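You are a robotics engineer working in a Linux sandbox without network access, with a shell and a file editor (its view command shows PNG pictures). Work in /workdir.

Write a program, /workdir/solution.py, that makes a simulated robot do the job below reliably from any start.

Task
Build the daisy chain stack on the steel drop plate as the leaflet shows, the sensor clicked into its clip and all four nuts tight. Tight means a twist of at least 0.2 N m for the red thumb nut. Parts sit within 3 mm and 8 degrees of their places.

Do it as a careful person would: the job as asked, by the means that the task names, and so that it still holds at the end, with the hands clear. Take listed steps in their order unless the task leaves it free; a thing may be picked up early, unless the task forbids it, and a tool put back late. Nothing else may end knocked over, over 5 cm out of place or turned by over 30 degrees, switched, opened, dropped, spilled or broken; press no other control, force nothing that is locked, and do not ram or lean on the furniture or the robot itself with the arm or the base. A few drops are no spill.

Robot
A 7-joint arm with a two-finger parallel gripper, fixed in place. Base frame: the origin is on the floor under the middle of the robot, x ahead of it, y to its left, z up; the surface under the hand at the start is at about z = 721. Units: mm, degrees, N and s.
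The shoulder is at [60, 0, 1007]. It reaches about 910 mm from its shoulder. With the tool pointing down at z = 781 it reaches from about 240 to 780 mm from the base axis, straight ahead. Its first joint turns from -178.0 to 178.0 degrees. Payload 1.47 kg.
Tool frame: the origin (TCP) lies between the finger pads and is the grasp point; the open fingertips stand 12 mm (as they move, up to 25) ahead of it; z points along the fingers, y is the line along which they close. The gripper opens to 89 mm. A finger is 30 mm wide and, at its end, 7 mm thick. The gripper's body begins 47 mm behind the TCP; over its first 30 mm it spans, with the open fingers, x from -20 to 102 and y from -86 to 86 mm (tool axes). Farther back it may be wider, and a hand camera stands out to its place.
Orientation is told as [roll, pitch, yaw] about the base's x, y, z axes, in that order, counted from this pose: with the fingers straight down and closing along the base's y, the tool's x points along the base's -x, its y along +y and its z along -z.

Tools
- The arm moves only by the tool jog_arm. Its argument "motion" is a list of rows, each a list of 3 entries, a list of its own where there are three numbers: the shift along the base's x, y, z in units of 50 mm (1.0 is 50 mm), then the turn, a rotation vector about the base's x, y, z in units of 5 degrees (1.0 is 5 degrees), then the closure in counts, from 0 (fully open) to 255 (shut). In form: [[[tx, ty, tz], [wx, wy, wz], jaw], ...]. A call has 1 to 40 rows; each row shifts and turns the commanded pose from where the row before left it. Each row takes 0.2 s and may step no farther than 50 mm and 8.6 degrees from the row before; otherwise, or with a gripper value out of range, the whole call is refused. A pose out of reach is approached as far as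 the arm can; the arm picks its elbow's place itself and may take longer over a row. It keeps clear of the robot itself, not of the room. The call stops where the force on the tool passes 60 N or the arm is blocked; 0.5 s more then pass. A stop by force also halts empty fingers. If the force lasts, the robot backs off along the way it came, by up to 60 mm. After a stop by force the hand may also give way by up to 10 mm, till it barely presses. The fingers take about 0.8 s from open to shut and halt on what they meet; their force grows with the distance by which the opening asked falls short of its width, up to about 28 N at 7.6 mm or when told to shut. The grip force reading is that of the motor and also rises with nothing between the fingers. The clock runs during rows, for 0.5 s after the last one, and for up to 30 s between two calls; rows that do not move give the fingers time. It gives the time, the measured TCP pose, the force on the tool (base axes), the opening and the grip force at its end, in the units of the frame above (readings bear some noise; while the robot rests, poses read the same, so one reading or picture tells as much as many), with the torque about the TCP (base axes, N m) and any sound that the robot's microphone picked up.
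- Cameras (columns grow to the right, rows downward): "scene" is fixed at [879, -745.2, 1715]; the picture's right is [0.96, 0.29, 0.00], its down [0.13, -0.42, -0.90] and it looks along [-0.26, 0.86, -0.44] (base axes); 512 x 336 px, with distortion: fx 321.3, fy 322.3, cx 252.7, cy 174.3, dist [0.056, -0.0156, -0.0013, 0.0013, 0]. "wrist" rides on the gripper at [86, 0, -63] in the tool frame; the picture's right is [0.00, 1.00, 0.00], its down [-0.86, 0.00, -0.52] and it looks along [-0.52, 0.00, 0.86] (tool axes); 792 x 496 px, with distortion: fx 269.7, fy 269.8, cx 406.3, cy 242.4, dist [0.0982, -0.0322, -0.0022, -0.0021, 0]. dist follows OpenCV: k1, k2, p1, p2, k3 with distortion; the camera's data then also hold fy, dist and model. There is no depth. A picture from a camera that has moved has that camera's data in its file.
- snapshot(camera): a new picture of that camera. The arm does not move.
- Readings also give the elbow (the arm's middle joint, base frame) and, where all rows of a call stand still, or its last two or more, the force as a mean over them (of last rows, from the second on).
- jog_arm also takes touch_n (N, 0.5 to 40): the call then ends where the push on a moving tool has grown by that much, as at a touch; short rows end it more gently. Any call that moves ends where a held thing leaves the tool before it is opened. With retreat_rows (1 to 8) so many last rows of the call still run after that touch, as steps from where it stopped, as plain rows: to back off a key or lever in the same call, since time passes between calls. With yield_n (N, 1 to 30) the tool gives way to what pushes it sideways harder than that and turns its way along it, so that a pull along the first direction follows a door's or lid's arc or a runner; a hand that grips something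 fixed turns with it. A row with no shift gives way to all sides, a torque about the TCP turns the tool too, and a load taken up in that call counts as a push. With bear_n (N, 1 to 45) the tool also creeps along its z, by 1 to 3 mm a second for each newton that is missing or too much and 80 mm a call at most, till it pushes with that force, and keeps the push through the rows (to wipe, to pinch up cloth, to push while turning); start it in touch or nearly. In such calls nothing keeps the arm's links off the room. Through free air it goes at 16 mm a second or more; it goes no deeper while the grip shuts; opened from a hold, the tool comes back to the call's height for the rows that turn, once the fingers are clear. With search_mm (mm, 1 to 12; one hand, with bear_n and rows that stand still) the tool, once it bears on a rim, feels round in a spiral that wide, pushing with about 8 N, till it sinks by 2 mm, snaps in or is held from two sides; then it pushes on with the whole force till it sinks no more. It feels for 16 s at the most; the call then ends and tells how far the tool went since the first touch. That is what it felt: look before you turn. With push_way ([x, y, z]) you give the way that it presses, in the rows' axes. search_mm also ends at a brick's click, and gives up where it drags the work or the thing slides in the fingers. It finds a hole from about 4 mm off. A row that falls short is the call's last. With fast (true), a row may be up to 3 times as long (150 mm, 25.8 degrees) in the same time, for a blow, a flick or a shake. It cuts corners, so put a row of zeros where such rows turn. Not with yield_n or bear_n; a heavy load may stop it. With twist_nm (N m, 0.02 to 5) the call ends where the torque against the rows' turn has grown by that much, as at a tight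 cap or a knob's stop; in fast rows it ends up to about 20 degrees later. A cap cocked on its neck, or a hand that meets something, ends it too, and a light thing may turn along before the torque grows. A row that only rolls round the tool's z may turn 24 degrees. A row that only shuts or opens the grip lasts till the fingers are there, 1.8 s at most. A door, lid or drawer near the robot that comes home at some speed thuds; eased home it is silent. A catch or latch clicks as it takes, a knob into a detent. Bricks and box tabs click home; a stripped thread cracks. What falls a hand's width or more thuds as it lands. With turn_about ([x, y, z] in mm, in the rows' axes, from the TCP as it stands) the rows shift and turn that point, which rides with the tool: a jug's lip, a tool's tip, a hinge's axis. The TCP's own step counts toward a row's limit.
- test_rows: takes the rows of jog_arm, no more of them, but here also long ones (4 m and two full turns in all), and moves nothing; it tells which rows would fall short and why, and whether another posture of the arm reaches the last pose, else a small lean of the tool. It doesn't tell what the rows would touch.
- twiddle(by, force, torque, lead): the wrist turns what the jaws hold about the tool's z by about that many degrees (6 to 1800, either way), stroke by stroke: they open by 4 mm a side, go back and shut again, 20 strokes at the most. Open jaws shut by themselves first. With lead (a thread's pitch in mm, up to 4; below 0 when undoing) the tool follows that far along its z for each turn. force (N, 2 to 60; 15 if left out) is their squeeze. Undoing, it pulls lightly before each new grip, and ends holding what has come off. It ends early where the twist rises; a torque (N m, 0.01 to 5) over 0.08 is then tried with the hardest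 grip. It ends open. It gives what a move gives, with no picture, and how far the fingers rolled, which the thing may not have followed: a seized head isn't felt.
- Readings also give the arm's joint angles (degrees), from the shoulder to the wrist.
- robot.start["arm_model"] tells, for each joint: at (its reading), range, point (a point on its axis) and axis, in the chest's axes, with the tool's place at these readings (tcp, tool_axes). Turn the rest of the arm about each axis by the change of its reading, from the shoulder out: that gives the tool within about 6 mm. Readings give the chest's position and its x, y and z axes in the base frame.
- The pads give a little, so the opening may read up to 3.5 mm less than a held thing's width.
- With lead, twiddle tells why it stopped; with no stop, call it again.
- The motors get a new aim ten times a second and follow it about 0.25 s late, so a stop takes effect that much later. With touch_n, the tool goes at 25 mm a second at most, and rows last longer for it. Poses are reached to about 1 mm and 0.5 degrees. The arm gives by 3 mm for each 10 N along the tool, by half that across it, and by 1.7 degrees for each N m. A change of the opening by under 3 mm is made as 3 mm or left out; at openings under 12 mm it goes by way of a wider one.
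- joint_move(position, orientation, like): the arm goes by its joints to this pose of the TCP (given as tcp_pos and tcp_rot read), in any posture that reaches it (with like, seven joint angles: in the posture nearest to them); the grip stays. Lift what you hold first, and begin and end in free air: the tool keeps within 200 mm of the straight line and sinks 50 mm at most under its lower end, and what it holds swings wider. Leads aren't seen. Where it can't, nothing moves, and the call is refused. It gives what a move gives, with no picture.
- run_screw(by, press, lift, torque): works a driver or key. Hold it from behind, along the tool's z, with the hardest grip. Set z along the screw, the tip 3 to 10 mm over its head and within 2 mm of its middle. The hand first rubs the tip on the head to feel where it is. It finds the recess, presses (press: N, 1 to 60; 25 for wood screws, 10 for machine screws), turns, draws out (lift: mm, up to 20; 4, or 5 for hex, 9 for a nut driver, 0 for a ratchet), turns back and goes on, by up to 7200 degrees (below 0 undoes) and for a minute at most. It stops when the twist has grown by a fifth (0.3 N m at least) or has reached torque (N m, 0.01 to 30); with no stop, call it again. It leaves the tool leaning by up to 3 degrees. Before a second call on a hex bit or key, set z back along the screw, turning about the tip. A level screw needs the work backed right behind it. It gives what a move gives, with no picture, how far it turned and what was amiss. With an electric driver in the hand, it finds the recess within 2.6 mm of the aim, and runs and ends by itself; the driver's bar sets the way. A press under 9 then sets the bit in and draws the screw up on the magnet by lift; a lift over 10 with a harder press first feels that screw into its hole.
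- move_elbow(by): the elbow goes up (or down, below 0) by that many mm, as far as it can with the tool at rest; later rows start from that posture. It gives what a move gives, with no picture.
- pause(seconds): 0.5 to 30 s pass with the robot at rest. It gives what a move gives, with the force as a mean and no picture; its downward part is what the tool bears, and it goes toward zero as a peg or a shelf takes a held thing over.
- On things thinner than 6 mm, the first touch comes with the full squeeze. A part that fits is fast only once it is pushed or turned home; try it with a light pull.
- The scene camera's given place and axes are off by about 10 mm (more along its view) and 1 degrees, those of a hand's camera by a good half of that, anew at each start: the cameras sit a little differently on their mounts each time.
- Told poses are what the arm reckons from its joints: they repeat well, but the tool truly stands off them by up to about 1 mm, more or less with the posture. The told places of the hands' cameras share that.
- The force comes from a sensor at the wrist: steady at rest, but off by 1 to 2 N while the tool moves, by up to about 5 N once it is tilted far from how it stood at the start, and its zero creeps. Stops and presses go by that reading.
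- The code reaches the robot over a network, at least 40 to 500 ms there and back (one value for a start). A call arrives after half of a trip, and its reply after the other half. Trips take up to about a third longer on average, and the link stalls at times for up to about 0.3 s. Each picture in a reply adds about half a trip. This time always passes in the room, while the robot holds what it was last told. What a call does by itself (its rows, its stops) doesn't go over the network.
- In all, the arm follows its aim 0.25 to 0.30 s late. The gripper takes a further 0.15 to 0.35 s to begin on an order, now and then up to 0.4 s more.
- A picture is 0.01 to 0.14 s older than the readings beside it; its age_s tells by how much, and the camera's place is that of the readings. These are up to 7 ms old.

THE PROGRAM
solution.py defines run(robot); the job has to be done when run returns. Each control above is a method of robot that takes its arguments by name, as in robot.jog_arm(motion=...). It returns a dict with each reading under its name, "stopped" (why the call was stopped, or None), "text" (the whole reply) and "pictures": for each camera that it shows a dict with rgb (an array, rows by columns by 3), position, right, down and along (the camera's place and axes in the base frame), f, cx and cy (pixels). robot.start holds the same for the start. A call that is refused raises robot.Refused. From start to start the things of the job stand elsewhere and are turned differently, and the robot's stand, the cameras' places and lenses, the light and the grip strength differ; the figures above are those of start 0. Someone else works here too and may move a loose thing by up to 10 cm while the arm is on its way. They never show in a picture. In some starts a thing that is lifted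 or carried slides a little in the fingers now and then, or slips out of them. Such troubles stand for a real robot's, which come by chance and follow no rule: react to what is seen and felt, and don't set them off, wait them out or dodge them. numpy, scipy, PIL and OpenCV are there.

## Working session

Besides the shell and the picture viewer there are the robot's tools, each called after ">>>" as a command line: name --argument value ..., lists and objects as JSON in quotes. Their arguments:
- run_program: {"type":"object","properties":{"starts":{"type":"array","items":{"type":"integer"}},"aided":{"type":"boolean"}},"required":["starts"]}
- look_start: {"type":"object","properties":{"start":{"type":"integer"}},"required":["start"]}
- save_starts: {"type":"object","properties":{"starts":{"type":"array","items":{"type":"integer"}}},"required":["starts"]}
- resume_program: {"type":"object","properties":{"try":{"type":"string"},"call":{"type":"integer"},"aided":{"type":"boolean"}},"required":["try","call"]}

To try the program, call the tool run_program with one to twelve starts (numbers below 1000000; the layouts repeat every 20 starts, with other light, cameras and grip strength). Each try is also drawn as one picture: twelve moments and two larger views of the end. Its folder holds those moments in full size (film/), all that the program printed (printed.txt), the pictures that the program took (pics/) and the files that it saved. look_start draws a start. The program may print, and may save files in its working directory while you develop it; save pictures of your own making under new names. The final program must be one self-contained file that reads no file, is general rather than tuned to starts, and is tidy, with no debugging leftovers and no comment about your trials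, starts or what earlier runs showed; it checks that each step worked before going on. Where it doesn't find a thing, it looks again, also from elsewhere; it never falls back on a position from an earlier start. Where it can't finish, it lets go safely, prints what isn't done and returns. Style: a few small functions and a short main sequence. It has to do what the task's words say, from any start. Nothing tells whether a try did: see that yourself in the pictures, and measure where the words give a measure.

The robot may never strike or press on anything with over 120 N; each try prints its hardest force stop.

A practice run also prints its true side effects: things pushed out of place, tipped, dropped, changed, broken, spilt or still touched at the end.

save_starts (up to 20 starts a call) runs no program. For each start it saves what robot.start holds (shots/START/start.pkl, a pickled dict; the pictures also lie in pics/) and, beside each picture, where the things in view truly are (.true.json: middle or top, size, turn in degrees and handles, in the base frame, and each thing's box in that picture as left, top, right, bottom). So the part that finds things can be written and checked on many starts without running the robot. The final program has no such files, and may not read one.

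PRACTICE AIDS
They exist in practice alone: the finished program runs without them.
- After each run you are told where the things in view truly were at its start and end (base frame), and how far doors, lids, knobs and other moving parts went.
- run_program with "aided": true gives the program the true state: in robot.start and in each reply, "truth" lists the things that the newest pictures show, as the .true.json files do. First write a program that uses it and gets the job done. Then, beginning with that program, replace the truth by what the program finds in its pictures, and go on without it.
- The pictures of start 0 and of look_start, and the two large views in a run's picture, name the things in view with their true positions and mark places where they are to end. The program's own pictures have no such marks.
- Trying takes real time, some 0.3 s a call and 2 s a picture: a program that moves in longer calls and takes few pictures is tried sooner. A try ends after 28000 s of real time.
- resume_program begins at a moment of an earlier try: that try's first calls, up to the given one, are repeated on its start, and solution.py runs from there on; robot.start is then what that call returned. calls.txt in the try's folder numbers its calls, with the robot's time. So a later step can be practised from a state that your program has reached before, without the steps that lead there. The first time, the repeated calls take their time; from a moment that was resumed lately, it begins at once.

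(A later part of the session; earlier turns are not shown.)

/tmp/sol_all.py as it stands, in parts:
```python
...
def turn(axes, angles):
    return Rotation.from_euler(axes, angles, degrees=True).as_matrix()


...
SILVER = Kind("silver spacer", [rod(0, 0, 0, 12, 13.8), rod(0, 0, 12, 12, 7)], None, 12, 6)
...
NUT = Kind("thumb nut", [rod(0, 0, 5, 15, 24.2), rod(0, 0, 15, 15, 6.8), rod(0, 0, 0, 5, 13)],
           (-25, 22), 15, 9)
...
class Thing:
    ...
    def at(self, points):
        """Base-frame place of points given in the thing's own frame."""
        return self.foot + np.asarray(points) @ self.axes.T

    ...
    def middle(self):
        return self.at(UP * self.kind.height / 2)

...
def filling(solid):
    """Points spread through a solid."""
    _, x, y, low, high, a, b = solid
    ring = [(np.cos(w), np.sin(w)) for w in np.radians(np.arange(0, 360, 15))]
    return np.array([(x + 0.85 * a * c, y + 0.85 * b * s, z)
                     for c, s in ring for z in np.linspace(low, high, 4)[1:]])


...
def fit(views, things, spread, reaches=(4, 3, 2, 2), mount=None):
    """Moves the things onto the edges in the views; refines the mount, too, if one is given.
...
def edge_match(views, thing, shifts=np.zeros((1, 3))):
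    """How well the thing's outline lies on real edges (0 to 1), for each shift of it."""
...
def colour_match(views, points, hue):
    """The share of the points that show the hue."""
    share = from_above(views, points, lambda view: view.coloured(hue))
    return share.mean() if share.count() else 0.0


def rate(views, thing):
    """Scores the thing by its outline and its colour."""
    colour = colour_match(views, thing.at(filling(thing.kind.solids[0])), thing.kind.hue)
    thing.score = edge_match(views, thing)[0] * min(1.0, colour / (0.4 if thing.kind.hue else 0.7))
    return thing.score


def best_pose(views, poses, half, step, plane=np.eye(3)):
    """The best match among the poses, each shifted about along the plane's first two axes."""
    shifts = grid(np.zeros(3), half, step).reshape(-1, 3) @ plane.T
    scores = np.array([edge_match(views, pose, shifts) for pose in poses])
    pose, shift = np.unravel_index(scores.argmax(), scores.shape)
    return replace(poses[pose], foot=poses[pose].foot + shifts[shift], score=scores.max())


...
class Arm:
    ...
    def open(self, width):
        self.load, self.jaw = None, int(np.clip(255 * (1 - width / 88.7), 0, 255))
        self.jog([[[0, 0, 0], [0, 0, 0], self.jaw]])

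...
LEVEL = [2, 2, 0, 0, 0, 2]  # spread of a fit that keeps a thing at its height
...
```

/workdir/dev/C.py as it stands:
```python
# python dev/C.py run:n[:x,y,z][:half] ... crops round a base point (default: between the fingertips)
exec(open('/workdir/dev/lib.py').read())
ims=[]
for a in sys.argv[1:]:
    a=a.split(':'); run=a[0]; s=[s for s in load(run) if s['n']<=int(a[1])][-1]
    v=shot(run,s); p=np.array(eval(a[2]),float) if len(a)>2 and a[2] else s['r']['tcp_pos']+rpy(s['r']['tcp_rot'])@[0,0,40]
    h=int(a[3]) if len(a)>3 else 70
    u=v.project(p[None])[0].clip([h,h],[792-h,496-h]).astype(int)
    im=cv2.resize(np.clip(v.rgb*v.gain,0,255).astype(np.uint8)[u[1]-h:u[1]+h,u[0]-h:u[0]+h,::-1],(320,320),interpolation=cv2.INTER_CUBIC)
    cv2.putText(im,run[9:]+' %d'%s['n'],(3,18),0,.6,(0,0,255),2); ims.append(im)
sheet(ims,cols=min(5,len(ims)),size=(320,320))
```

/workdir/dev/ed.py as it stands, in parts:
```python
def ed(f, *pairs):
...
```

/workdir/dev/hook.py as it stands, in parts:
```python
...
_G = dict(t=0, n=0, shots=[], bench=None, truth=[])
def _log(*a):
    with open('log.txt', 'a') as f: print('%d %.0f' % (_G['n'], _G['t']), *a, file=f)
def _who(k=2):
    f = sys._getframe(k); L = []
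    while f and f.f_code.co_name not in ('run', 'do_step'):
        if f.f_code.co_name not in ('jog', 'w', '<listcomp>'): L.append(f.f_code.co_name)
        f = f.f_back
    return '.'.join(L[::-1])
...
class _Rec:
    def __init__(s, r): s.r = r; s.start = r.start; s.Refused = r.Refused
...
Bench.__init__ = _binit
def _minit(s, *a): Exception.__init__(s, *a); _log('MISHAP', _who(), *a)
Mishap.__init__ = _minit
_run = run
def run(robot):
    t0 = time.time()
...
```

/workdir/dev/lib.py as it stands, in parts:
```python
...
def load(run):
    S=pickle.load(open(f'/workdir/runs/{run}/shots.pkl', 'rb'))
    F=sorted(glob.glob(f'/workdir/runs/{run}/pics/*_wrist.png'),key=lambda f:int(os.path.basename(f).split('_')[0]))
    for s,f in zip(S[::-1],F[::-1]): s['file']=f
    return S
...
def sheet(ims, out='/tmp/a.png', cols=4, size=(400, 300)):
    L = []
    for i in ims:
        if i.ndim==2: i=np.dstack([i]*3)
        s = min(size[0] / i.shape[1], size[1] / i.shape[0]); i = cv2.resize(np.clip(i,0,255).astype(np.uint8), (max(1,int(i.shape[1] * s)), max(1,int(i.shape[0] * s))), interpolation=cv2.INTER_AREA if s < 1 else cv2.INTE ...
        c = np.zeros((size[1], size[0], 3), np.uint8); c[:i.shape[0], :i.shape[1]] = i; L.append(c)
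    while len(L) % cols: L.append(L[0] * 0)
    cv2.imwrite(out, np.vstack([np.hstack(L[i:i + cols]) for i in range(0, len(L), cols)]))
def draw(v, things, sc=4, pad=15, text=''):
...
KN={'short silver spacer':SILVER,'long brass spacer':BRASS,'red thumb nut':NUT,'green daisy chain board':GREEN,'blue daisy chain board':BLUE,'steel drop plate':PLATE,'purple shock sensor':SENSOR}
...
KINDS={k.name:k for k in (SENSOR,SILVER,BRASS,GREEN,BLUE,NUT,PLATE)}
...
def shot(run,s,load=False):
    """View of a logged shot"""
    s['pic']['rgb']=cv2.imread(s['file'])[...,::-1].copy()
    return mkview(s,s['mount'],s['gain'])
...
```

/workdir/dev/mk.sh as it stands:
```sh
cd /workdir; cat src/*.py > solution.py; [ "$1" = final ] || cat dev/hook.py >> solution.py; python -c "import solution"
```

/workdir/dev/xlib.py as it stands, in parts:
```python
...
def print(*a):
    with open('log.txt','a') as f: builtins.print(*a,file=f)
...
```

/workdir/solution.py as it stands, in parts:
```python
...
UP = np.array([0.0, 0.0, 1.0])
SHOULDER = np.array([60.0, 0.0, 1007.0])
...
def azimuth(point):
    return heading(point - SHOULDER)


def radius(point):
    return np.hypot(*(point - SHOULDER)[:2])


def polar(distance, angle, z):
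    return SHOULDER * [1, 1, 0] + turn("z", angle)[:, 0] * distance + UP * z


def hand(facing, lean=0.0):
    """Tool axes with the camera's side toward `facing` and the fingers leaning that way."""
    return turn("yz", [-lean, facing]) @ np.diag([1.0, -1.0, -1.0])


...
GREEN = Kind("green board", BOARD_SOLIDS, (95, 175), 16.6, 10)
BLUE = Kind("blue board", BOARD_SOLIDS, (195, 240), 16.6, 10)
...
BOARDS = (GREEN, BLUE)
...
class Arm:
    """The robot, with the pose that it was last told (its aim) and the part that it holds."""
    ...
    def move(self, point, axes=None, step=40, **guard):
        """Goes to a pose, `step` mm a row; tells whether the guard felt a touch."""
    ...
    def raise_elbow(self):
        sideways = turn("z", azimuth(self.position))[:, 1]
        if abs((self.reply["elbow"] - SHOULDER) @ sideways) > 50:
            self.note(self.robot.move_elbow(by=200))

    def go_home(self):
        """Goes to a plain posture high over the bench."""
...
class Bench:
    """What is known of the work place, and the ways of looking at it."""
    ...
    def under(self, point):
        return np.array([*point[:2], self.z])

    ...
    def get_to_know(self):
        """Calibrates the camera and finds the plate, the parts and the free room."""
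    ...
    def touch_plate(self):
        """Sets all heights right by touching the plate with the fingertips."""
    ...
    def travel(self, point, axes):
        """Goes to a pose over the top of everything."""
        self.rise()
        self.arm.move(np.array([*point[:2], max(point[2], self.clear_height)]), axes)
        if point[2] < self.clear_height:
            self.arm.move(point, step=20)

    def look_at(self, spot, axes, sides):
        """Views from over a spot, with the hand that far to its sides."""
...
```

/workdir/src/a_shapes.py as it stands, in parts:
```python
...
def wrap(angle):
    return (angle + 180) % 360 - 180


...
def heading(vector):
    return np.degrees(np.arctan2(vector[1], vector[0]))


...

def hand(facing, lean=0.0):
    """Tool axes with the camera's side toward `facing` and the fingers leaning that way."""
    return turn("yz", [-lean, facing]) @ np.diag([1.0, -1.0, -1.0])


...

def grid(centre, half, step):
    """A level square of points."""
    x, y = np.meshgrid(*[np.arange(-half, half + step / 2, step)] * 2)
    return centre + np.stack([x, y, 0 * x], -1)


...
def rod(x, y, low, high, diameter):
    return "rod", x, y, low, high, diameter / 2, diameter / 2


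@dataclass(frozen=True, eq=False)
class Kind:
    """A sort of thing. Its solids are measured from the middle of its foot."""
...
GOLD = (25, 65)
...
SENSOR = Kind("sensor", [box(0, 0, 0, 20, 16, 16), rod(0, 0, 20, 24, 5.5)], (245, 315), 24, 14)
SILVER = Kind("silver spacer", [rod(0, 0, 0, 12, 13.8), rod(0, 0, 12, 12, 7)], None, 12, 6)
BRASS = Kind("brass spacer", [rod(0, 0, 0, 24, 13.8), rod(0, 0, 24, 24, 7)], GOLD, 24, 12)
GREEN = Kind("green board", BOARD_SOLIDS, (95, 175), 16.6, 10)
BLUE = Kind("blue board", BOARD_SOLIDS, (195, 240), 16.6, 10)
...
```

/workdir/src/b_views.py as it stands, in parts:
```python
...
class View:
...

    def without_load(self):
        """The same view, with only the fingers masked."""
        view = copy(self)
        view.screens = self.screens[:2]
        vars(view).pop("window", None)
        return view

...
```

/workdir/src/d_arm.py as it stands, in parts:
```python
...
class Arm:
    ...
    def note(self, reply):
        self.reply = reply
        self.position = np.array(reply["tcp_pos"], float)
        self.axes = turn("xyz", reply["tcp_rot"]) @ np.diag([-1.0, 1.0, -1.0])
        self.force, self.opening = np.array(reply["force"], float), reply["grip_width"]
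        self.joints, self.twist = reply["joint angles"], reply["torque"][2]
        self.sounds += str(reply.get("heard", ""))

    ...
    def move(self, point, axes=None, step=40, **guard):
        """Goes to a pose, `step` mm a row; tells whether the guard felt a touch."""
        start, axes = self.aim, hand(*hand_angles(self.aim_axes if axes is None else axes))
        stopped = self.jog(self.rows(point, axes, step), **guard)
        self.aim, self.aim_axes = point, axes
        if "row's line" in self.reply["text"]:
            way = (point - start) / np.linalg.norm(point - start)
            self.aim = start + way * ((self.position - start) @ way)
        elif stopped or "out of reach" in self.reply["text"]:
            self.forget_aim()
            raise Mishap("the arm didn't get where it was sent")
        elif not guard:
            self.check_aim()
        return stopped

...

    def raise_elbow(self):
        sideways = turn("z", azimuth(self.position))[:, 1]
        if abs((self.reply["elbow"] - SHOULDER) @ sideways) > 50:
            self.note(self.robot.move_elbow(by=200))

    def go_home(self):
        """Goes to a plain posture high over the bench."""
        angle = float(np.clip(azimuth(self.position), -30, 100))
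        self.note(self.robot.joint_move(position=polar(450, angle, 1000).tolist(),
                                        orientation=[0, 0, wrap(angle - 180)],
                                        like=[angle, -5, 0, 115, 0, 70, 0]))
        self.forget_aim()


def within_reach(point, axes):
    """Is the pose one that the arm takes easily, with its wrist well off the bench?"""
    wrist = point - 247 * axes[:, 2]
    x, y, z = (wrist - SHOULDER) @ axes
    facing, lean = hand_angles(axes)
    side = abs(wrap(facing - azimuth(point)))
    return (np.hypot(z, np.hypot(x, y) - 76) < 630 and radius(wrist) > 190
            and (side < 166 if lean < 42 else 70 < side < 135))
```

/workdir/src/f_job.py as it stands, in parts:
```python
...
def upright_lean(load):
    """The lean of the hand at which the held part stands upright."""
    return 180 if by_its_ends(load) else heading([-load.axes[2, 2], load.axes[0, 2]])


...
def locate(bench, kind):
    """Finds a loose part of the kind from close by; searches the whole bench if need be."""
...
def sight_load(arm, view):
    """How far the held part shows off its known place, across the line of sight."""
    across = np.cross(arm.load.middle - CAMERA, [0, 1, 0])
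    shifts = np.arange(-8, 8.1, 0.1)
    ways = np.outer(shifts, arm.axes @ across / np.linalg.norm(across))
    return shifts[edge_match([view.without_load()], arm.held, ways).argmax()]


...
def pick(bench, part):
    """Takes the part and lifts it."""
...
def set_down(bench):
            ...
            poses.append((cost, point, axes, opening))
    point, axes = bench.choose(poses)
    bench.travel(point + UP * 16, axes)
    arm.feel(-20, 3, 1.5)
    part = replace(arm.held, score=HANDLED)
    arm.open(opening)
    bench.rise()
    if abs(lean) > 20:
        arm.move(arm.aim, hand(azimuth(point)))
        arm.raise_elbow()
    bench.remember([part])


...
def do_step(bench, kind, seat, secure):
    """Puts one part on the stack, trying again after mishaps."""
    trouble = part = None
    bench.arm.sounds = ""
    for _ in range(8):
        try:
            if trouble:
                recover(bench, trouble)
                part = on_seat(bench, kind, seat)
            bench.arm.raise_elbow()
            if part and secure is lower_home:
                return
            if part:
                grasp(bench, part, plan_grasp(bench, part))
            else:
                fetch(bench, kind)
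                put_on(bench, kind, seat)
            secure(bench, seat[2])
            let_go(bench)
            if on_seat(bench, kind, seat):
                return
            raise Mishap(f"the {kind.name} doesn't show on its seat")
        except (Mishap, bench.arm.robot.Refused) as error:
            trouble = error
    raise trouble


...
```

```bash
cd /workdir && python - <<'E'
exec(open('/workdir/dev/lib.py').read())
S=load('016_start48'); last={}
for s in S:
    for t in s['truth'] or []:
        if 'silver' in t['name'] and 'centre' in t:
            k=t['name']; c=tuple(np.round(t['centre']))
            if c not in last: last[c]=1; print(s['n'],k,t['centre'],t.get('tilt'),t.get('yaw'))
E
python dev/C.py 016_start48:420:360,470,718:60 016_start48:421:360,470,718:60 016_start48:426:360,470,718:90 016_start48:438:360,470,718:60 016_start48:439:360,470,718:60 016_start48:197:243,513,724:60 016_start48:198:243,513,724:60 016_start48:443:269,380,718:60 016_start48:444:269,380,718:60
```

```text
4 short silver spacer [501.0, 464.0, 719.0] 0 3.0
4 short silver spacer [382.0, 409.0, 719.0] 0 66.0
4 short silver spacer [430.0, 137.0, 719.0] 0 -111.0
4 short silver spacer [170.0, 390.0, 719.0] 0 151.0
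190 short silver spacer [335.0, 458.0, 733.0] 90 -60.0
228 short silver spacer [431.0, 136.0, 719.0] 0 -111.0
231 short silver spacer [220.0, 522.0, 806.0] 0 -58.0
234 short silver spacer [220.0, 522.0, 793.0] 0 -58.0
243 short silver spacer [220.0, 522.0, 733.0] 0 -57.0
262 short silver spacer [308.0, 452.0, 805.0] 1 92.0
265 short silver spacer [307.0, 452.0, 793.0] 1 92.0
274 short silver spacer [308.0, 453.0, 733.0] 0 91.0
274 short silver spacer [363.0, 472.0, 719.0] 90 86.0
300 short silver spacer [172.0, 390.0, 719.0] 0 151.0
303 short silver spacer [183.0, 478.0, 805.0] 0 138.0
306 short silver spacer [185.0, 477.0, 793.0] 0 138.0
318 short silver spacer [184.0, 476.0, 733.0] 0 139.0
```

View /tmp/a.png

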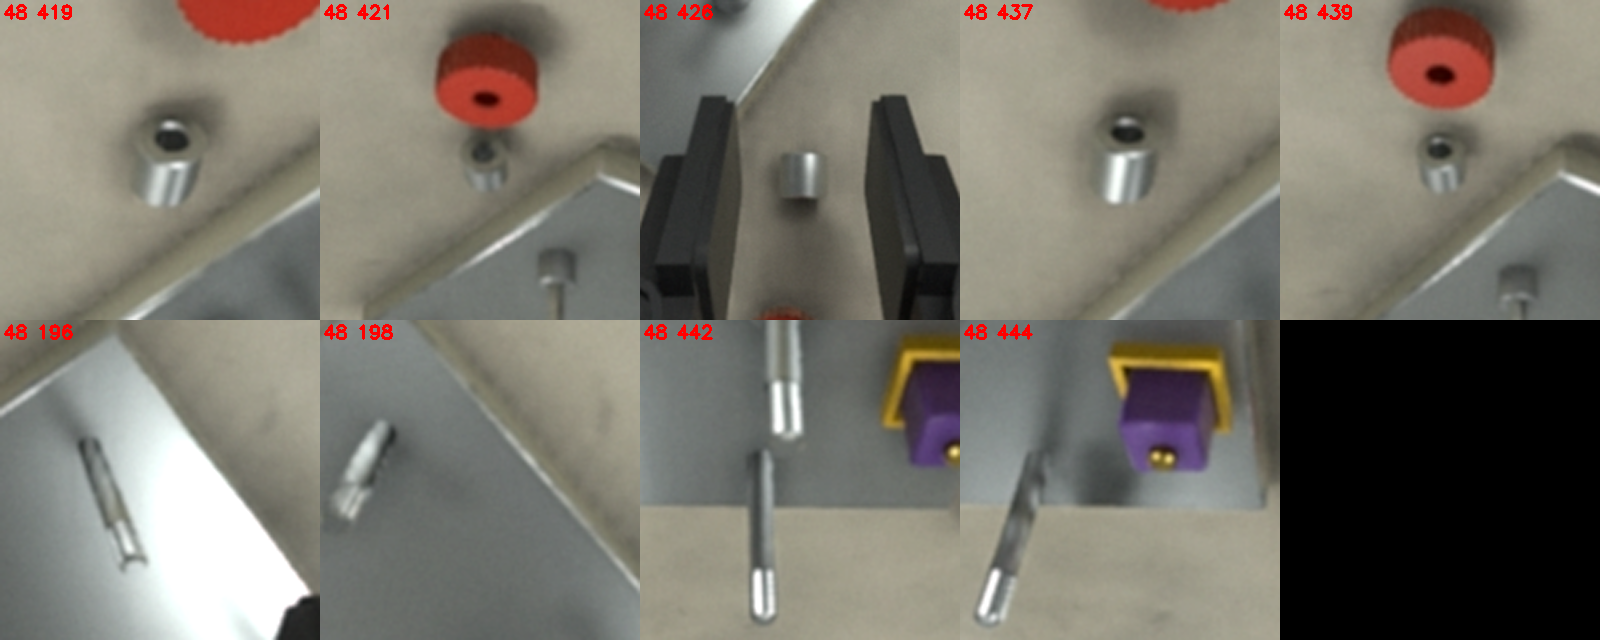

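```bash
cd /workdir && python - <<'E'
exec(open('/workdir/dev/lib.py').read())
run='016_start48'; S={s['n']:s for s in load(run)}
V={n:shot(run,S[n]) for n in (419,421,426)}
t=Thing(SILVER,turn('yz',[90,-3.1]),np.array([354.67,469.46,718.3]))
ims=[draw(V[n],[t],sc=8,text='%.2f'%edge_match([V[n]],t)[0]) for n in V]
u=replace(t); fit([V[426]],[u],LEVEL); ims.append(draw(V[426],[u],sc=8,text='%.2f'%edge_match([V[426]],u)[0]))
b=best_pose([V[426]],[t],4,.5); print(b.foot,b.score); ims.append(draw(V[426],[b],sc=8,text='%.2f'%b.score))
sheet(ims,cols=5,size=(320,320))
E
```

```text
[357.67 467.96 718.3 ] 0.41891345481247827
```

View /tmp/a.png

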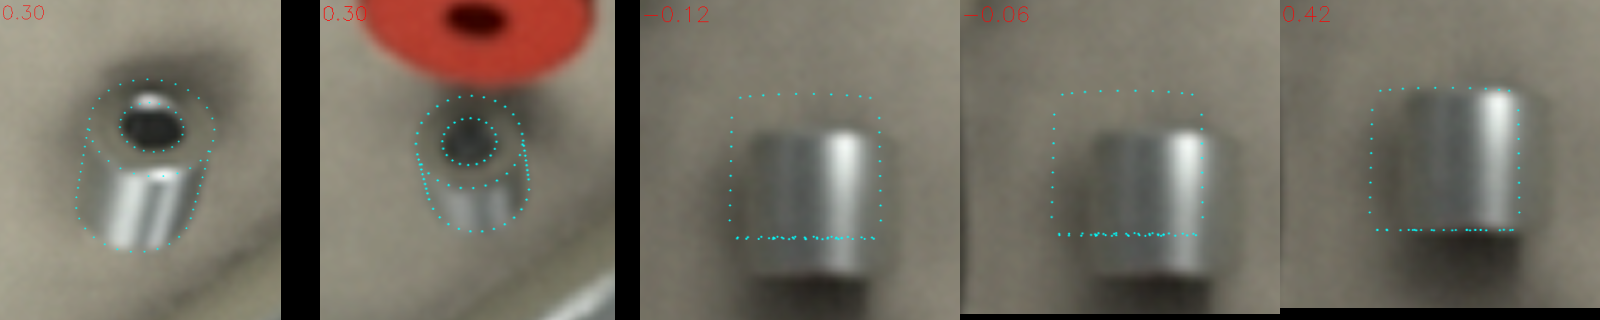

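```bash
cd /workdir && cp -r src /tmp/src_016 && python - <<'E'
exec(open('dev/ed.py').read())
ed('src/a_shapes.py',
'''SILVER = Kind("silver spacer", [rod(0, 0, 0, 12, 13.8), rod(0, 0, 12, 12, 7)], None, 12, 6)
BRASS = Kind("brass spacer", [rod(0, 0, 0, 24, 13.8), rod(0, 0, 24, 24, 7)], GOLD, 24, 12)
''','''SILVER = Kind("silver spacer", spacer(12), None, 12, 6)
BRASS = Kind("brass spacer", spacer(24), GOLD, 24, 12)
''',
'''@dataclass(frozen=True, eq=False)
class Kind''','''def spacer(length):
    return [rod(0, 0, 0, length, 13.8), rod(0, 0, 0, 0, 7), rod(0, 0, length, length, 7)]


@dataclass(frozen=True, eq=False)
class Kind''')
ed('src/b_views.py',
'''    def without_load(self):
        """The same view, with only the fingers masked."""
        view = copy(self)
        view.screens = self.screens[:2]
''','''    def screened(self, screens):
        """The same view, with other things masked."""
        view = copy(self)
        view.screens = screens
''')
ed('src/f_job.py','view.without_load()','view.screened(view.screens[:2])')
E
cat > dev/lying.py <<'E'
exec(open('/workdir/dev/lib.py').read())
cases=[]
for d in sorted(glob.glob('/workdir/runs/01*')):
    run=os.path.basename(d)
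    try: S=load(run)
    except Exception: continue
    k=0
    for a,b in zip(S,S[1:]):
        if a['name']==b['name'] and 'look_at' in a['name'] and b['n']-a['n']<=3 and 'file' in a:
            for t in b['truth'] or []:
                if 'silver' in t['name'] and abs(t.get('tilt',0)-90)<10 and any(u.get('centre')==t['centre'] for u in a['truth']):
                    d_=max(np.linalg.norm(np.array(s['pic']['position'])-t['centre']) for s in (a,b))
                    if d_<300 and k<7: cases.append((run,a['n'],b['n'],t['centre'],round(d_))); k+=1
pickle.dump(cases,open('/tmp/lying.pkl','wb'))
for c in cases: print(c)
E
python dev/lying.py
```

```text
('016_start48', 190, 192, [335.0, 458.0, 733.0], 252)
('016_start48', 196, 198, [335.0, 458.0, 733.0], 285)
('016_start48', 207, 209, [335.0, 458.0, 733.0], 232)
('016_start48', 213, 215, [335.0, 458.0, 733.0], 225)
('016_start48', 243, 245, [335.0, 458.0, 733.0], 252)
('016_start48', 274, 276, [363.0, 472.0, 719.0], 190)
('016_start48', 280, 282, [363.0, 472.0, 719.0], 207)
```

```bash
cd /workdir && cat src/*.py > solution.py && cat >> solution.py <<'E'
def run(robot):
    arm = Arm(robot)
    def show(t): print(t, np.round(arm.position), np.round(arm.joints), round(arm.reply['time']))
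    def flip(h):
        arm.move(np.array([599., 606, h]), hand(63.5, 40)); show('far')
        arm.move(np.array([477.7, 187.7, h]), hand(-6.2, 40)); show('near')
        arm.move(arm.aim, hand(24.3)); show('unlean')
    arm.go_home(); show('home')
    flip(850.)
    arm.raise_elbow(); show('elbow')
    arm.move(polar(450, azimuth(arm.position), 1000)); show('up')
    try:
        arm.go_home(); show('home'); print(arm.reply['text'][:300])
    except robot.Refused as e: print('refused', e)
    for r in (380, 450, 520, 600):
        for side in (-30, 10, 60):
            try:
                arm.go_home()
                arm.move(polar(650, 30, 880), hand(30, 40)); 
                arm.move(polar(r, 20, 880), hand(20 + side, 40)); show((r, side))
                arm.move(arm.aim, hand(20)); show('   unlean')
                arm.move(polar(450, azimuth(arm.position), 1000)); arm.go_home(); show('   home')
            except Exception as e: print('ERR', e)
E
```

```text
(no output)
```

>>> run_program --starts '[47]' --aided true

```text
start 47: the program ran to its end; ended at 202 s after 78 calls; force stops 0; side effects: none; picture: runs/017_start47/film.png
truly, at the start (base frame, mm): short silver spacer middle [188.0, 343.0, 716.0], turned -35.0 degrees; long brass spacer middle [352.0, 515.0, 722.0], turned 100.0 degrees; short silver spacer middle [380.0, 453.0, 716.0], turned 123.0 degrees; long brass spacer middle [381.0, 133.0, 722.0], turned 32.0 degrees; short silver spacer middle [100.0, 477.0, 716.0], turned 26.0 degrees; long brass spacer middle [331.0, 208.0, 722.0], turned -6.0 degrees; short silver spacer middle [582.0, 424.0, 716.0], turned -25.0 degrees; long brass spacer middle [156.0, 371.0, 722.0], turned 116.0 degrees; green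 daisy chain board middle [10.0, 618.0, 719.0], turned 145.0 degrees; blue daisy chain board middle [313.0, 657.0, 719.0], turned 125.0 degrees; red thumb nut middle [602.0, 616.0, 718.0], turned -176.0 degrees; red thumb nut middle [80.0, 424.0, 718.0], turned 138.0 degrees; red thumb nut middle [532.0, 285.0, 718.0], turned 159.0 degrees; red thumb nut middle [278.0, 314.0, 718.0], turned -37.0 degrees; purple shock sensor middle [144.0, 568.0, 718.0], turned -173.0 degrees; steel drop plate middle [248.0, 487.0, 741.0], turned -41.0 degrees
truly, at the end (base frame, mm): short silver spacer middle [188.0, 343.0, 716.0], turned -35.0 degrees; long brass spacer middle [352.0, 515.0, 722.0], turned 100.0 degrees; short silver spacer middle [380.0, 453.0, 716.0], turned 123.0 degrees; long brass spacer middle [381.0, 133.0, 722.0], turned 32.0 degrees; short silver spacer middle [100.0, 477.0, 716.0], turned 26.0 degrees; long brass spacer middle [331.0, 208.0, 722.0], turned -6.0 degrees; short silver spacer middle [582.0, 424.0, 716.0], turned -25.0 degrees; long brass spacer middle [156.0, 371.0, 722.0], turned 116.0 degrees; green daisy chain board middle [10.0, 618.0, 719.0], turned 145.0 degrees; blue daisy chain board middle [313.0, 657.0, 719.0], turned 125.0 degrees; red thumb nut middle [602.0, 616.0, 718.0], turned -176.0 degrees; red thumb nut middle [80.0, 424.0, 718.0], turned 138.0 degrees; red thumb nut middle [532.0, 285.0, 718.0], turned 159.0 degrees; red thumb nut middle [278.0, 314.0, 718.0], turned -37.0 degrees; purple shock sensor middle [144.0, 568.0, 718.0], turned -173.0 degrees; red banana plug middle [527.0, 235.0, 717.0], turned 30.0 degrees
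0]
chest axes: [[1.0, 0.0, 0
(380, -30) [416. 129. 880.] [ 85.  -2. -34. 153.  99. -36. -47.] 30
   unlean [417. 130. 880.] [ 143.  -47.  -96.  115.  129.  -69. -132.] 33
   home [ 483.  154. 1000.] [ 21.  -5.  -1. 117.  -0.  68.   0.] 40
(380, 10) [417. 129. 880.] [-16. -13.  11. 166. -70. -25.  42.] 47
   unlean [417. 129. 881.] [ 75. -17. -55. 143. -18.  49.  14.] 49
   home [ 484.  154. 1000.] [ 21.  -5.  -1. 117.   0.  68.   0.] 53
(380, 60) [416. 130. 880.] [ -32.   16.   22.  130. -130.  -47.   51.] 61
   unlean [417. 130. 880.] [  36.   18.  -19.  110. -173.  -53.  173.] 64
   home [ 483.  155. 1000.] [ 12.  -5.   8. 117.   1.  68.  -1.] 71
(450, -30) [482. 154. 881.] [128.  33. -88. 153.  52.   1.   6.] 78
   unlean [482. 154. 881.] [ 98.  15. -81. 128.  20.  51. -15.] 81
   home [ 483.  155. 1000.] [ 21.  -5.  -1. 117.  -0.  68.   0.] 86
(450, 10) [482. 155. 879.] [-35.  -2.  38. 155. -61. -21.  38.] 92
   unlean [482. 154. 880.] [ 86.   6. -67. 129.   8.  48.  -6.] 96
   home [ 483.  155. 1000.] [ 22.  -5.  -1. 117.  -0.  68.   0.] 100
(450, 60) [482. 153. 881.] [-84.  71.  90. 140. -53.  40. -39.] 107
   unlean [482. 153. 880.] [-62.  29.  87. 127. -36.  56.  26.] 110
   home [ 483.  153. 1000.] [ 16.  -5.   4. 117.   0.  68.  -0.] 115
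(520, -30) [548. 177. 881.] [106.  35. -74. 140.  48.   3.   6.] 122
   unlean [548. 178. 880.] [ 76.  29. -63. 112.  31.  58. -21.] 124
   home [ 483.  155. 1000.] [ 21.  -5.  -1. 117.  -0.  68.   0.] 129
(520, 10) [547. 177. 881.] [-32.  10.  42. 146. -34. -13.  14.] 135
   unlean [549. 178. 880.] [-34.  28.  60. 112. -28.  58.  20.] 137
   home [ 483.  154. 1000.] [ 18.  -5.   2. 117.   0.  68.  -0.] 142
(520, 60) [547. 178. 880.] [-70.  70.  86. 127. -51.  40. -40.] 149
   unlean [547. 178. 879.] [-41.  36.  71. 111. -39.  62.  27.] 152
   home [ 482.  154. 1000.] [ 18.  -5.   2. 117.  -0.  68.  -0.] 157
(600, -30) [623. 205. 880.] [ 92.  50. -69. 121.  59.  15.  -0.] 164
   unlean [624. 205. 880.] [ 62.  45. -59.  89.  41.  70. -23.] 167
   home [ 483.  154. 1000.] [ 21.  -5.  -1. 117.  -0.  68.   0.] 172
(600, 10) [624. 205. 880.] [-12.  20.  30. 130.  -4.  -7. -12.] 178
   unlean [624. 206. 880.] [ -9.  35.  37.  90. -23.  62.  14.] 181
   home [ 483.  154. 1000.] [ 18.  -5.   1. 117.   0.  68.  -0.] 185
(600, 60) [625. 204. 879.] [-54.  73.  82. 107. -49.  46. -43.] 193
   unlean [624. 206. 880.] [-24.  47.  61.  89. -42.  70.  25.] 197
   home [ 483.  154. 1000.] [ 19.  -5.   1. 117.  -0.  68.   0.] 202
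```

```bash
cd /workdir && cat > dev/falses.py <<'E'
# false finds in look_closely logs, judged by the truth
exec(open('/workdir/dev/lib.py').read())
import re
out=[];good={}
for d in sorted(sum((glob.glob(f'/workdir/runs/{p}*') for p in sys.argv[1:]),[])):
    run=os.path.basename(d)
    try: S={s['n']:s for s in load(run)}
    except Exception: continue
    seen=set()
    for l in open(d+'/log.txt'):
        if 'look_closely' not in l or '.find ' not in l: continue
        n=int(l.split()[0])
        if n not in S or not S[n]['truth']: continue
        for m in re.finditer(r'(\w+) *\[ *([-\d.]+) +([-\d.]+) +([-\d.]+) *\] yaw ([-\d.]+) tilt ([-\d.]+)/([-\d.]+) s=([-\d.]+)',l):
            k=[k for k in KINDS.values() if k.name.startswith(m[1])][0]; x,y,z,yaw,tilt,hd,s=map(float,m.groups()[1:])
            t=Thing(k,turn('yz',[tilt,hd if 1<tilt<179 else yaw]),np.array([x,y,z]),s)
            T=[u for q in (n,n-2) if q in S for u in S[q]['truth'] or [] if 'centre' in u]
            if not T: continue
            u=min(T,key=lambda u:np.linalg.norm(t.middle-u['centre'])); dd=np.linalg.norm(t.middle-u['centre'])
            if KN.get(u['name']) is k and dd<8: good.setdefault((k.name,tilt>10),[]).append(s)
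            elif s>.3 and (k,tuple(t.middle//30)) not in seen: seen.add((k,tuple(t.middle//30))); out.append((run,n,k.name,tilt,s,u['name'],round(dd),t.middle.round()))
for o in out: print(*o)
for k,v in good.items(): print(k,len(v),np.percentile(v,[0,5,25,50,100]))
E
python dev/falses.py 015 016; python - <<'E'
exec(open('/workdir/dev/lib.py').read())
run='016_start47'; S={s['n']:s for s in load(run)}
V={n:shot(run,S[n]) for n in (749,751)}
t=Thing(NUT,turn('yz',[90,30]),np.array([521.63,226.12,722.6]))
print(rate(list(V.values()),t), colour_match(list(V.values()),t.at(filling(NUT.solids[0])),NUT.hue))
sheet([draw(V[n],[t],sc=8,text='%.2f'%edge_match([V[n]],t)[0]) for n in V],cols=2,size=(320,320))
E
```

```text
015_start114 485 brass spacer 0.0 0.75 blue daisy chain board 4 [544. 527. 725.]
015_start32 426 brass spacer 0.0 0.71 blue daisy chain board 4 [133. 714. 739.]
015_start33 450 brass spacer 0.0 0.77 blue daisy chain board 4 [276. 451. 741.]
015_start33 640 thumb nut 40.0 0.35 red banana plug 12 [739.  73. 738.]
015_start35 508 brass spacer 0.0 0.77 blue daisy chain board 6 [145. 665. 743.]
015_start36 471 brass spacer 0.0 0.77 blue daisy chain board 4 [254. 700. 735.]
015_start37 497 brass spacer 0.0 0.78 blue daisy chain board 4 [182. 661. 735.]
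015_start43 535 brass spacer 0.0 0.78 blue daisy chain board 4 [220. 460. 725.]
015_start44 499 brass spacer 0.0 0.77 blue daisy chain board 4 [248. 648. 736.]
015_start45 453 brass spacer 0.0 0.78 blue daisy chain board 5 [202. 662. 737.]
015_start50 514 brass spacer 0.0 0.8 blue daisy chain board 3 [379. 726. 723.]
016_start38 468 brass spacer 0.0 0.8 blue daisy chain board 4 [264. 793. 730.]
016_start38 536 brass spacer 0.0 0.77 blue daisy chain board 4 [606.  -5. 730.]
016_start39 494 brass spacer 0.0 0.77 blue daisy chain board 3 [136. 750. 737.]
016_start46 322 brass spacer 90.0 0.32 purple shock sensor 19 [480. 148. 735.]
016_start46 446 brass spacer 0.0 0.78 blue daisy chain board 4 [554. 469. 740.]
016_start47 126 silver spacer 90.0 0.34 purple shock sensor 47 [346. 463. 731.]
016_start47 126 silver spacer 90.0 0.32 steel drop plate 71 [211. 547. 745.]
016_start47 418 brass spacer 0.0 0.75 blue daisy chain board 4 [313. 657. 723.]
016_start47 751 thumb nut 90.0 0.48 red banana plug 8 [528. 230. 723.]
016_start48 176 silver spacer 90.0 0.32 short silver spacer 38 [354. 435. 724.]
016_start48 406 silver spacer 90.0 0.33 short silver spacer 10 [211. 524. 732.]
016_start48 411 silver spacer 90.0 0.34 purple shock sensor 25 [317. 386. 724.]
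016_start48 444 silver spacer 0.0 0.31 short silver spacer 9 [192. 476. 737.]
016_start48 471 silver spacer 90.0 0.31 purple shock sensor 51 [270. 399. 746.]
016_start48 508 silver spacer 90.0 0.35 steel drop plate 55 [264. 400. 746.]
016_start49 439 brass spacer 0.0 0.78 blue daisy chain board 4 [194. 637. 733.]
016_start51 435 brass spacer 0.0 0.78 blue daisy chain board 4 [210. 678. 726.]
016_start60 492 brass spacer 0.0 0.74 blue daisy chain board 4 [279. 624. 733.]
016_start70 437 brass spacer 0.0 0.33 short silver spacer 7 [347. 466. 738.]
016_start70 437 brass spacer 90.0 0.32 purple shock sensor 56 [507. 390. 719.]
016_start70 473 brass spacer 0.0 0.79 blue daisy chain board 4 [379. 727. 724.]
016_start70 556 brass spacer 0.0 0.76 blue daisy chain board 5 [296. 571. 725.]
016_start70 776 thumb nut 0.0 0.47 red thumb nut 9 [486.  53. 726.]
('sensor', True) 47 [0.42 0.44 0.52 0.55 0.63]
('sensor', False) 24 [0.41 0.46 0.5  0.52 0.64]
('silver spacer', False) 130 [0.29 0.33 0.46 0.51 0.64]
('green board', False) 24 [0.32 0.35 0.7  0.71 0.75]
('brass spacer', False) 85 [0.49 0.58 0.62 0.64 0.7 ]
('thumb nut', True) 5 [0.55 0.56 0.59 0.61 0.64]
('thumb nut', False) 215 [0.61 0.68 0.7  0.71 0.73]
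('silver spacer', True) 32 [0.2  0.2  0.21 0.23 0.33]
('brass spacer', True) 1 [0.29 0.29 0.29 0.29 0.29]
0.48060345010168753 0.9305555555555556
```

View /tmp/a.png

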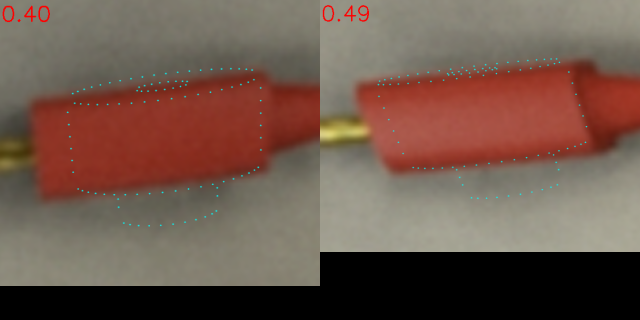

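```bash
cd /workdir && python - <<'E'
exec(open('dev/ed.py').read())
ed('src/a_shapes.py',
('def hand(facing','def grid('),'''def hand(facing, lean=0.0, bank=0.0):
    """Tool axes with the camera's side toward `facing` and the fingers leaning that way."""
    return turn("yxz", [-lean, bank, facing]) @ np.diag([1.0, -1.0, -1.0])


def hand_angles(axes):
    return (wrap(heading(axes[:, 1]) + 90), heading([-axes[2, 2], axes[2, 0]]),
            -np.degrees(np.arcsin(axes[2, 1])))


''')
E
sed -n 58,75p src/a_shapes.py; cat dev/ed.py
```

```text
def polar(distance, angle, z):
    return SHOULDER * [1, 1, 0] + turn("z", angle)[:, 0] * distance + UP * z


def hand(facing, lean=0.0, bank=0.0):
    """Tool axes with the camera's side toward `facing` and the fingers leaning that way."""
    return turn("yxz", [-lean, bank, facing]) @ np.diag([1.0, -1.0, -1.0])


def hand_angles(axes):
    return (wrap(heading(axes[:, 1]) + 90), heading([-axes[2, 2], axes[2, 0]]),
            -np.degrees(np.arcsin(axes[2, 1])))


def grid(centre, half, step):
    """A level square of points."""
    x, y = np.meshgrid(*[np.arange(-half, half + step / 2, step)] * 2)
def ed(f, *pairs):
    p='/workdir/'+f; s=open(p).read()
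    for a,b in zip(pairs[::2],pairs[1::2]):
        if isinstance(a,tuple):
            i=s.index(a[0]); j=s.index(a[1],i+1) if a[1] else len(s); s=s[:i]+b+s[j:]
        else:
            assert s.count(a)==1,(s.count(a),a); s=s.replace(a,b)
    open(p,'w').write(s)
```

```bash
cd /workdir && grep -E "^(30[0-9]|31[0-8]) " runs/016_start39/log.txt | grep -v TRUE | sed -E 's/F \[.*Tz [-0-9.]+//' | cut -c1-170; grep -E "^(52[6-9]|53[0-6]) " runs/016_start70/log.txt | sed -E 's/F \[.*Tz [-0-9.]+//' | cut -c1-170; grep -h "fall" runs/01[56]*/log.txt | head -5
```

```text
301 407 fetch.locate.look_closely.look_at.travel.move  [-9.6, 526.3, 841.5] [-0.2, -0.1, 135.1]  w 88.8 J7 132   
301 407 MISHAP fetch.locate.look_closely.look_at.travel.move the arm didn't get where it was sent
302 407 recover.let_go.open  [-9.3, 526.1, 841.4] [-0.2, -0.1, 135.1]  w 88.8 J7 132   
303 408 on_seat.open  [-9.3, 526.2, 841.5] [-0.2, -0.1, 135.1]  w 88.8 J7 132   
304 411 on_seat.follow_plate.look_at.travel.move  [183.0, 552.0, 840.8] [0.5, -0.3, 135.2]  w 88.8 J7 109   
306 412 on_seat.follow_plate.look_at.travel.move  [251.1, 531.5, 840.6] [-0.1, -0.1, 135.1]  w 88.8 J7 101   
307 412   > on_seat.follow_plate steel  [230.09 532.84 725.8 ] yaw -39.8 tilt 0.0/30 s=0.43 match 0.43
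307 412   > on_seat.rate green  [218.59 542.23 751.39] yaw -39.8 tilt 0.0/27 s=0.00 loc [-14.84  -0.16  25.59]
308 413 raise_elbow {'by': 200} [252.0, 531.7, 840.2] [-0.2, 0.0, 135.0]  w 88.8 J7 106   
309 415 fetch.locate.open  [253.2, 531.6, 840.5] [-0.2, 0.0, 135.0]  w 88.8 J7 106   
310 416 fetch.locate.sweep.open  [253.0, 531.6, 840.5] [-0.2, 0.0, 135.0]  w 88.8 J7 106   
311 420 fetch.locate.sweep.go_home  [213.9, 423.4, 999.9] [0.1, 0.1, -110.1]  w 88.8 J7 0   
312 422 fetch.locate.sweep.view_from.move  [2.9, 266.6, 946.9] [0.2, 14.9, -77.8]  w 88.8 J7 -9   
314 423 fetch.locate.sweep.view_from.move  [121.5, 266.5, 946.7] [-0.3, 14.9, -102.9]  w 88.8 J7 -4   
316 425 fetch.locate.sweep.view_from.move  [228.0, 214.7, 946.9] [-0.6, 14.8, -128.1]  w 88.8 J7 1   
318 426 fetch.locate.sweep.view_from.move  [303.2, 123.5, 946.5] [-0.1, 14.9, -153.1]  w 88.8 J7 8   
526 675 fetch.pick.grasp.open  [367.1, 689.7, 827.1] [-0.3, 39.8, -160.4]  w 29.1 J7 92   
527 676 fetch.pick.grasp.travel.move  [371.6, 721.8, 827.0] [0.6, 40.0, -160.3]  w 29.6 J7 86   
528 678 fetch.pick.grasp.travel.move  [371.7, 722.8, 771.3] [0.5, 40.1, -160.4]  w 29.1 J7 89   
529 678   > fetch.pick.grasp.rate blue b [379.21 725.63 711.89] yaw -160.6 tilt 0.0/-17 s=0.77 loc [-252.11  161.58   -0.21]
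530 680 fetch.pick.grasp.move {'touch_n': 4} [371.7, 722.6, 742.6] [0.5, 40.1, -160.4]  w 29.1 J7 90   
531 681 fetch.pick.grasp.shut.open  [371.4, 722.8, 742.7] [0.5, 40.1, -160.4]  w 13.2 J7 90   
532 681    TRUE held off [0.25 0.61 0.48] tilt 0
532 681   > fetch.pick.sight_load 0.2
533 683 fetch.pick.rise.move  [371.6, 722.6, 861.4] [0.2, 40.1, -160.5]  w 13.2 J7 84 foot [-251.66  161.61  118.5 ]  
534 688 put_on.line_up.follow_plate.look_at.travel.move  [297.3, 501.8, 861.9] [0.2, 40.1, -51.0]  w 13.2 J7 83 foot [-137.41  -42.46  119.  ]  
535 688    TRUE held off [ 0.67 -0.45  1.09] tilt 0
536 691 put_on.line_up.follow_plate.look_at.travel.move  [488.7, 348.6, 862.0] [0.3, 40.1, -51.1]  w 13.2 J7 74 foot [101.93  10.71 119.1 ]  
536 691 MISHAP put_on.line_up.follow_plate.look_at.travel.move the arm didn't get where it was sent
374 522 fetch.pick.plan_grasp.choose.can_reach would fall short: row 17, 18, 19, 20, 21, 22, 23, 24, 25, 26, 27, 28, 29, 30, 31 (row 17: the arm is stretched; short by 3.0 mm and 8.0 degrees; anoth
140 208 fetch.locate.look_closely.plan_grasp.choose.can_reach would fall short: row 4, 5, 6, 7, 8, 9, 10, 11, 12, 13, 14, 15, 16, 17, 18, 19, 20, 21, 22, 23 (row 4: joint 6 at its end (1 is at the shoulder); shor
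141 208 fetch.locate.look_closely.plan_grasp.choose.can_reach would fall short: row 4, 5, 6, 7, 8, 9, 10, 11, 12, 13, 14, 15, 16, 17, 18, 19, 20, 21, 22, 23, 24 (row 4: joint 6, 7 at its end (1 is at the shoulder
142 208 fetch.locate.look_closely.plan_grasp.choose.can_reach would fall short: row 3, 4, 5, 6, 7, 8, 9, 10, 11, 12, 13, 14, 15, 16, 17, 18, 19, 20, 21, 22 (row 3: joint 6, 7 at its end (1 is at the shoulder); sh
143 208 fetch.locate.look_closely.plan_grasp.choose.can_reach would fall short: row 4, 5, 6, 7, 8, 9, 10, 11, 12, 13, 14, 15, 16, 17, 18, 19, 20, 21 (row 4: joint 6 at its end (1 is at the shoulder); short by 8.0
```

```bash
cd /workdir && python - <<'E'
exec(open('dev/ed.py').read())
ed('src/d_arm.py',
'start, axes = self.aim, hand(*hand_angles(self.aim_axes if axes is None else axes))','start, axes = self.aim, self.aim_axes if axes is None else axes',
('    def raise_elbow','        self.note(self.robot.joint_move'),'''    def straighten(self):
        """Gets the wrist the usual way round and the elbow up, if they have strayed."""
        sideways = turn("z", azimuth(self.position))[:, 1]
        if self.joints[5] < 0 or abs(self.joints[4]) > 90:
            self.go_home()
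        elif abs((self.reply["elbow"] - SHOULDER) @ sideways) > 50:
            self.note(self.robot.move_elbow(by=200))

    def go_home(self):
        """Goes to a plain posture high over the bench."""
        if self.aim[2] < 930:
            self.move(polar(450, azimuth(self.aim), 1000))
        angle = float(np.clip(azimuth(self.position), -30, 100))
''',
'facing, lean = hand_angles(axes)','facing, lean, _ = hand_angles(axes)')
ed('src/f_job.py','''        arm.move(arm.aim, hand(azimuth(point)))
        arm.raise_elbow()''','''        arm.move(arm.aim, hand(azimuth(point)))
        arm.straighten()''','bench.arm.raise_elbow()','bench.arm.straighten()')
ed('dev/hook.py',"def _minit(s, *a): Exception.__init__(s, *a); _log('MISHAP', _who(), *a)","""def _minit(s, *a):
    Exception.__init__(s, *a); _log('MISHAP', _who(), *a)
    if 'get where' in a[0]: _log('   TEXT', _G['bench'].arm.reply['text'][:900].replace('\\n', ' | '))""")
E
cat > dev/collect.py <<'E'
def _run(robot):
    bench = Bench(Arm(robot)); arm = bench.arm; rng = _G['rng']; globals()['_DROP'] = 0
    bench.get_to_know(); bench.touch_plate()
    def truth(name, near):
        T = [t for t in _G['truth'] if name in t['name'] and 'centre' in t]
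        return min(T, key=lambda t: np.linalg.norm(t['centre'] - near) + 60 * (t.get('tilt', 0) < 3)) if T else None
    def views(name, spot, tag):
        arm.open(89); arm.move(np.r_[arm.aim[:2], bench.z + 150]); arm.move(arm.aim, hand(azimuth(arm.aim))); arm.straighten()
        bench.look_at(spot, hand(azimuth(spot)), (0,)); t = truth(name, spot)
        if not t: return
        spot = bench.under(np.array(t['centre'])); a = rng.uniform(-100, 10)
        for side in (a, a + 90):
            bench.look_at(spot, hand(azimuth(spot) + side), (45, -45)); _log('CASE', tag, truth(name, spot))
    for kind, name in [(GREEN, 'green'), (SILVER, 'silver'), (SILVER, 'silver'), (SILVER, 'silver'), (SILVER, 'silver'), (BRASS, 'brass'), (NUT, 'nut'), (BLUE, 'blue')][int(rng.random() < 1):] + [(GREEN, 'green')]:
        try:
            pick(bench, locate(bench, kind))
            if kind in BOARDS:
                spot = bench.plate.at([rng.uniform(-110, 110), rng.uniform(-75, 75), 0]); axes = hand(azimuth(spot) + rng.uniform(-90, 90), upright_lean(arm.load))
                if kind is GREEN: spot = min((p for p in bench.parts if p.kind is BRASS), key=lambda p: abs(radius(p.foot) - 480)).foot + [30, 10, 0]
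                bench.travel(spot + UP * 150, axes)
            else:
                spot = bench.plate.at([rng.uniform(-150, 150), rng.uniform(-100, 100), 0])
                axes = hand(azimuth(spot) + rng.choice([-90, 90]) + rng.uniform(-20, 20), 62 if upright_lean(arm.load) < 10 else -30)
                bench.travel(spot + UP * 115, axes)
            arm.open(60); robot.pause(seconds=3)
            views(name, spot, kind.name)
        except (Mishap, robot.Refused) as e:
            arm.open(89); arm.go_home()
E
sh dev/mk.sh; cat dev/collect.py >> solution.py; python -c "import solution"
```

```text
(no output)
```

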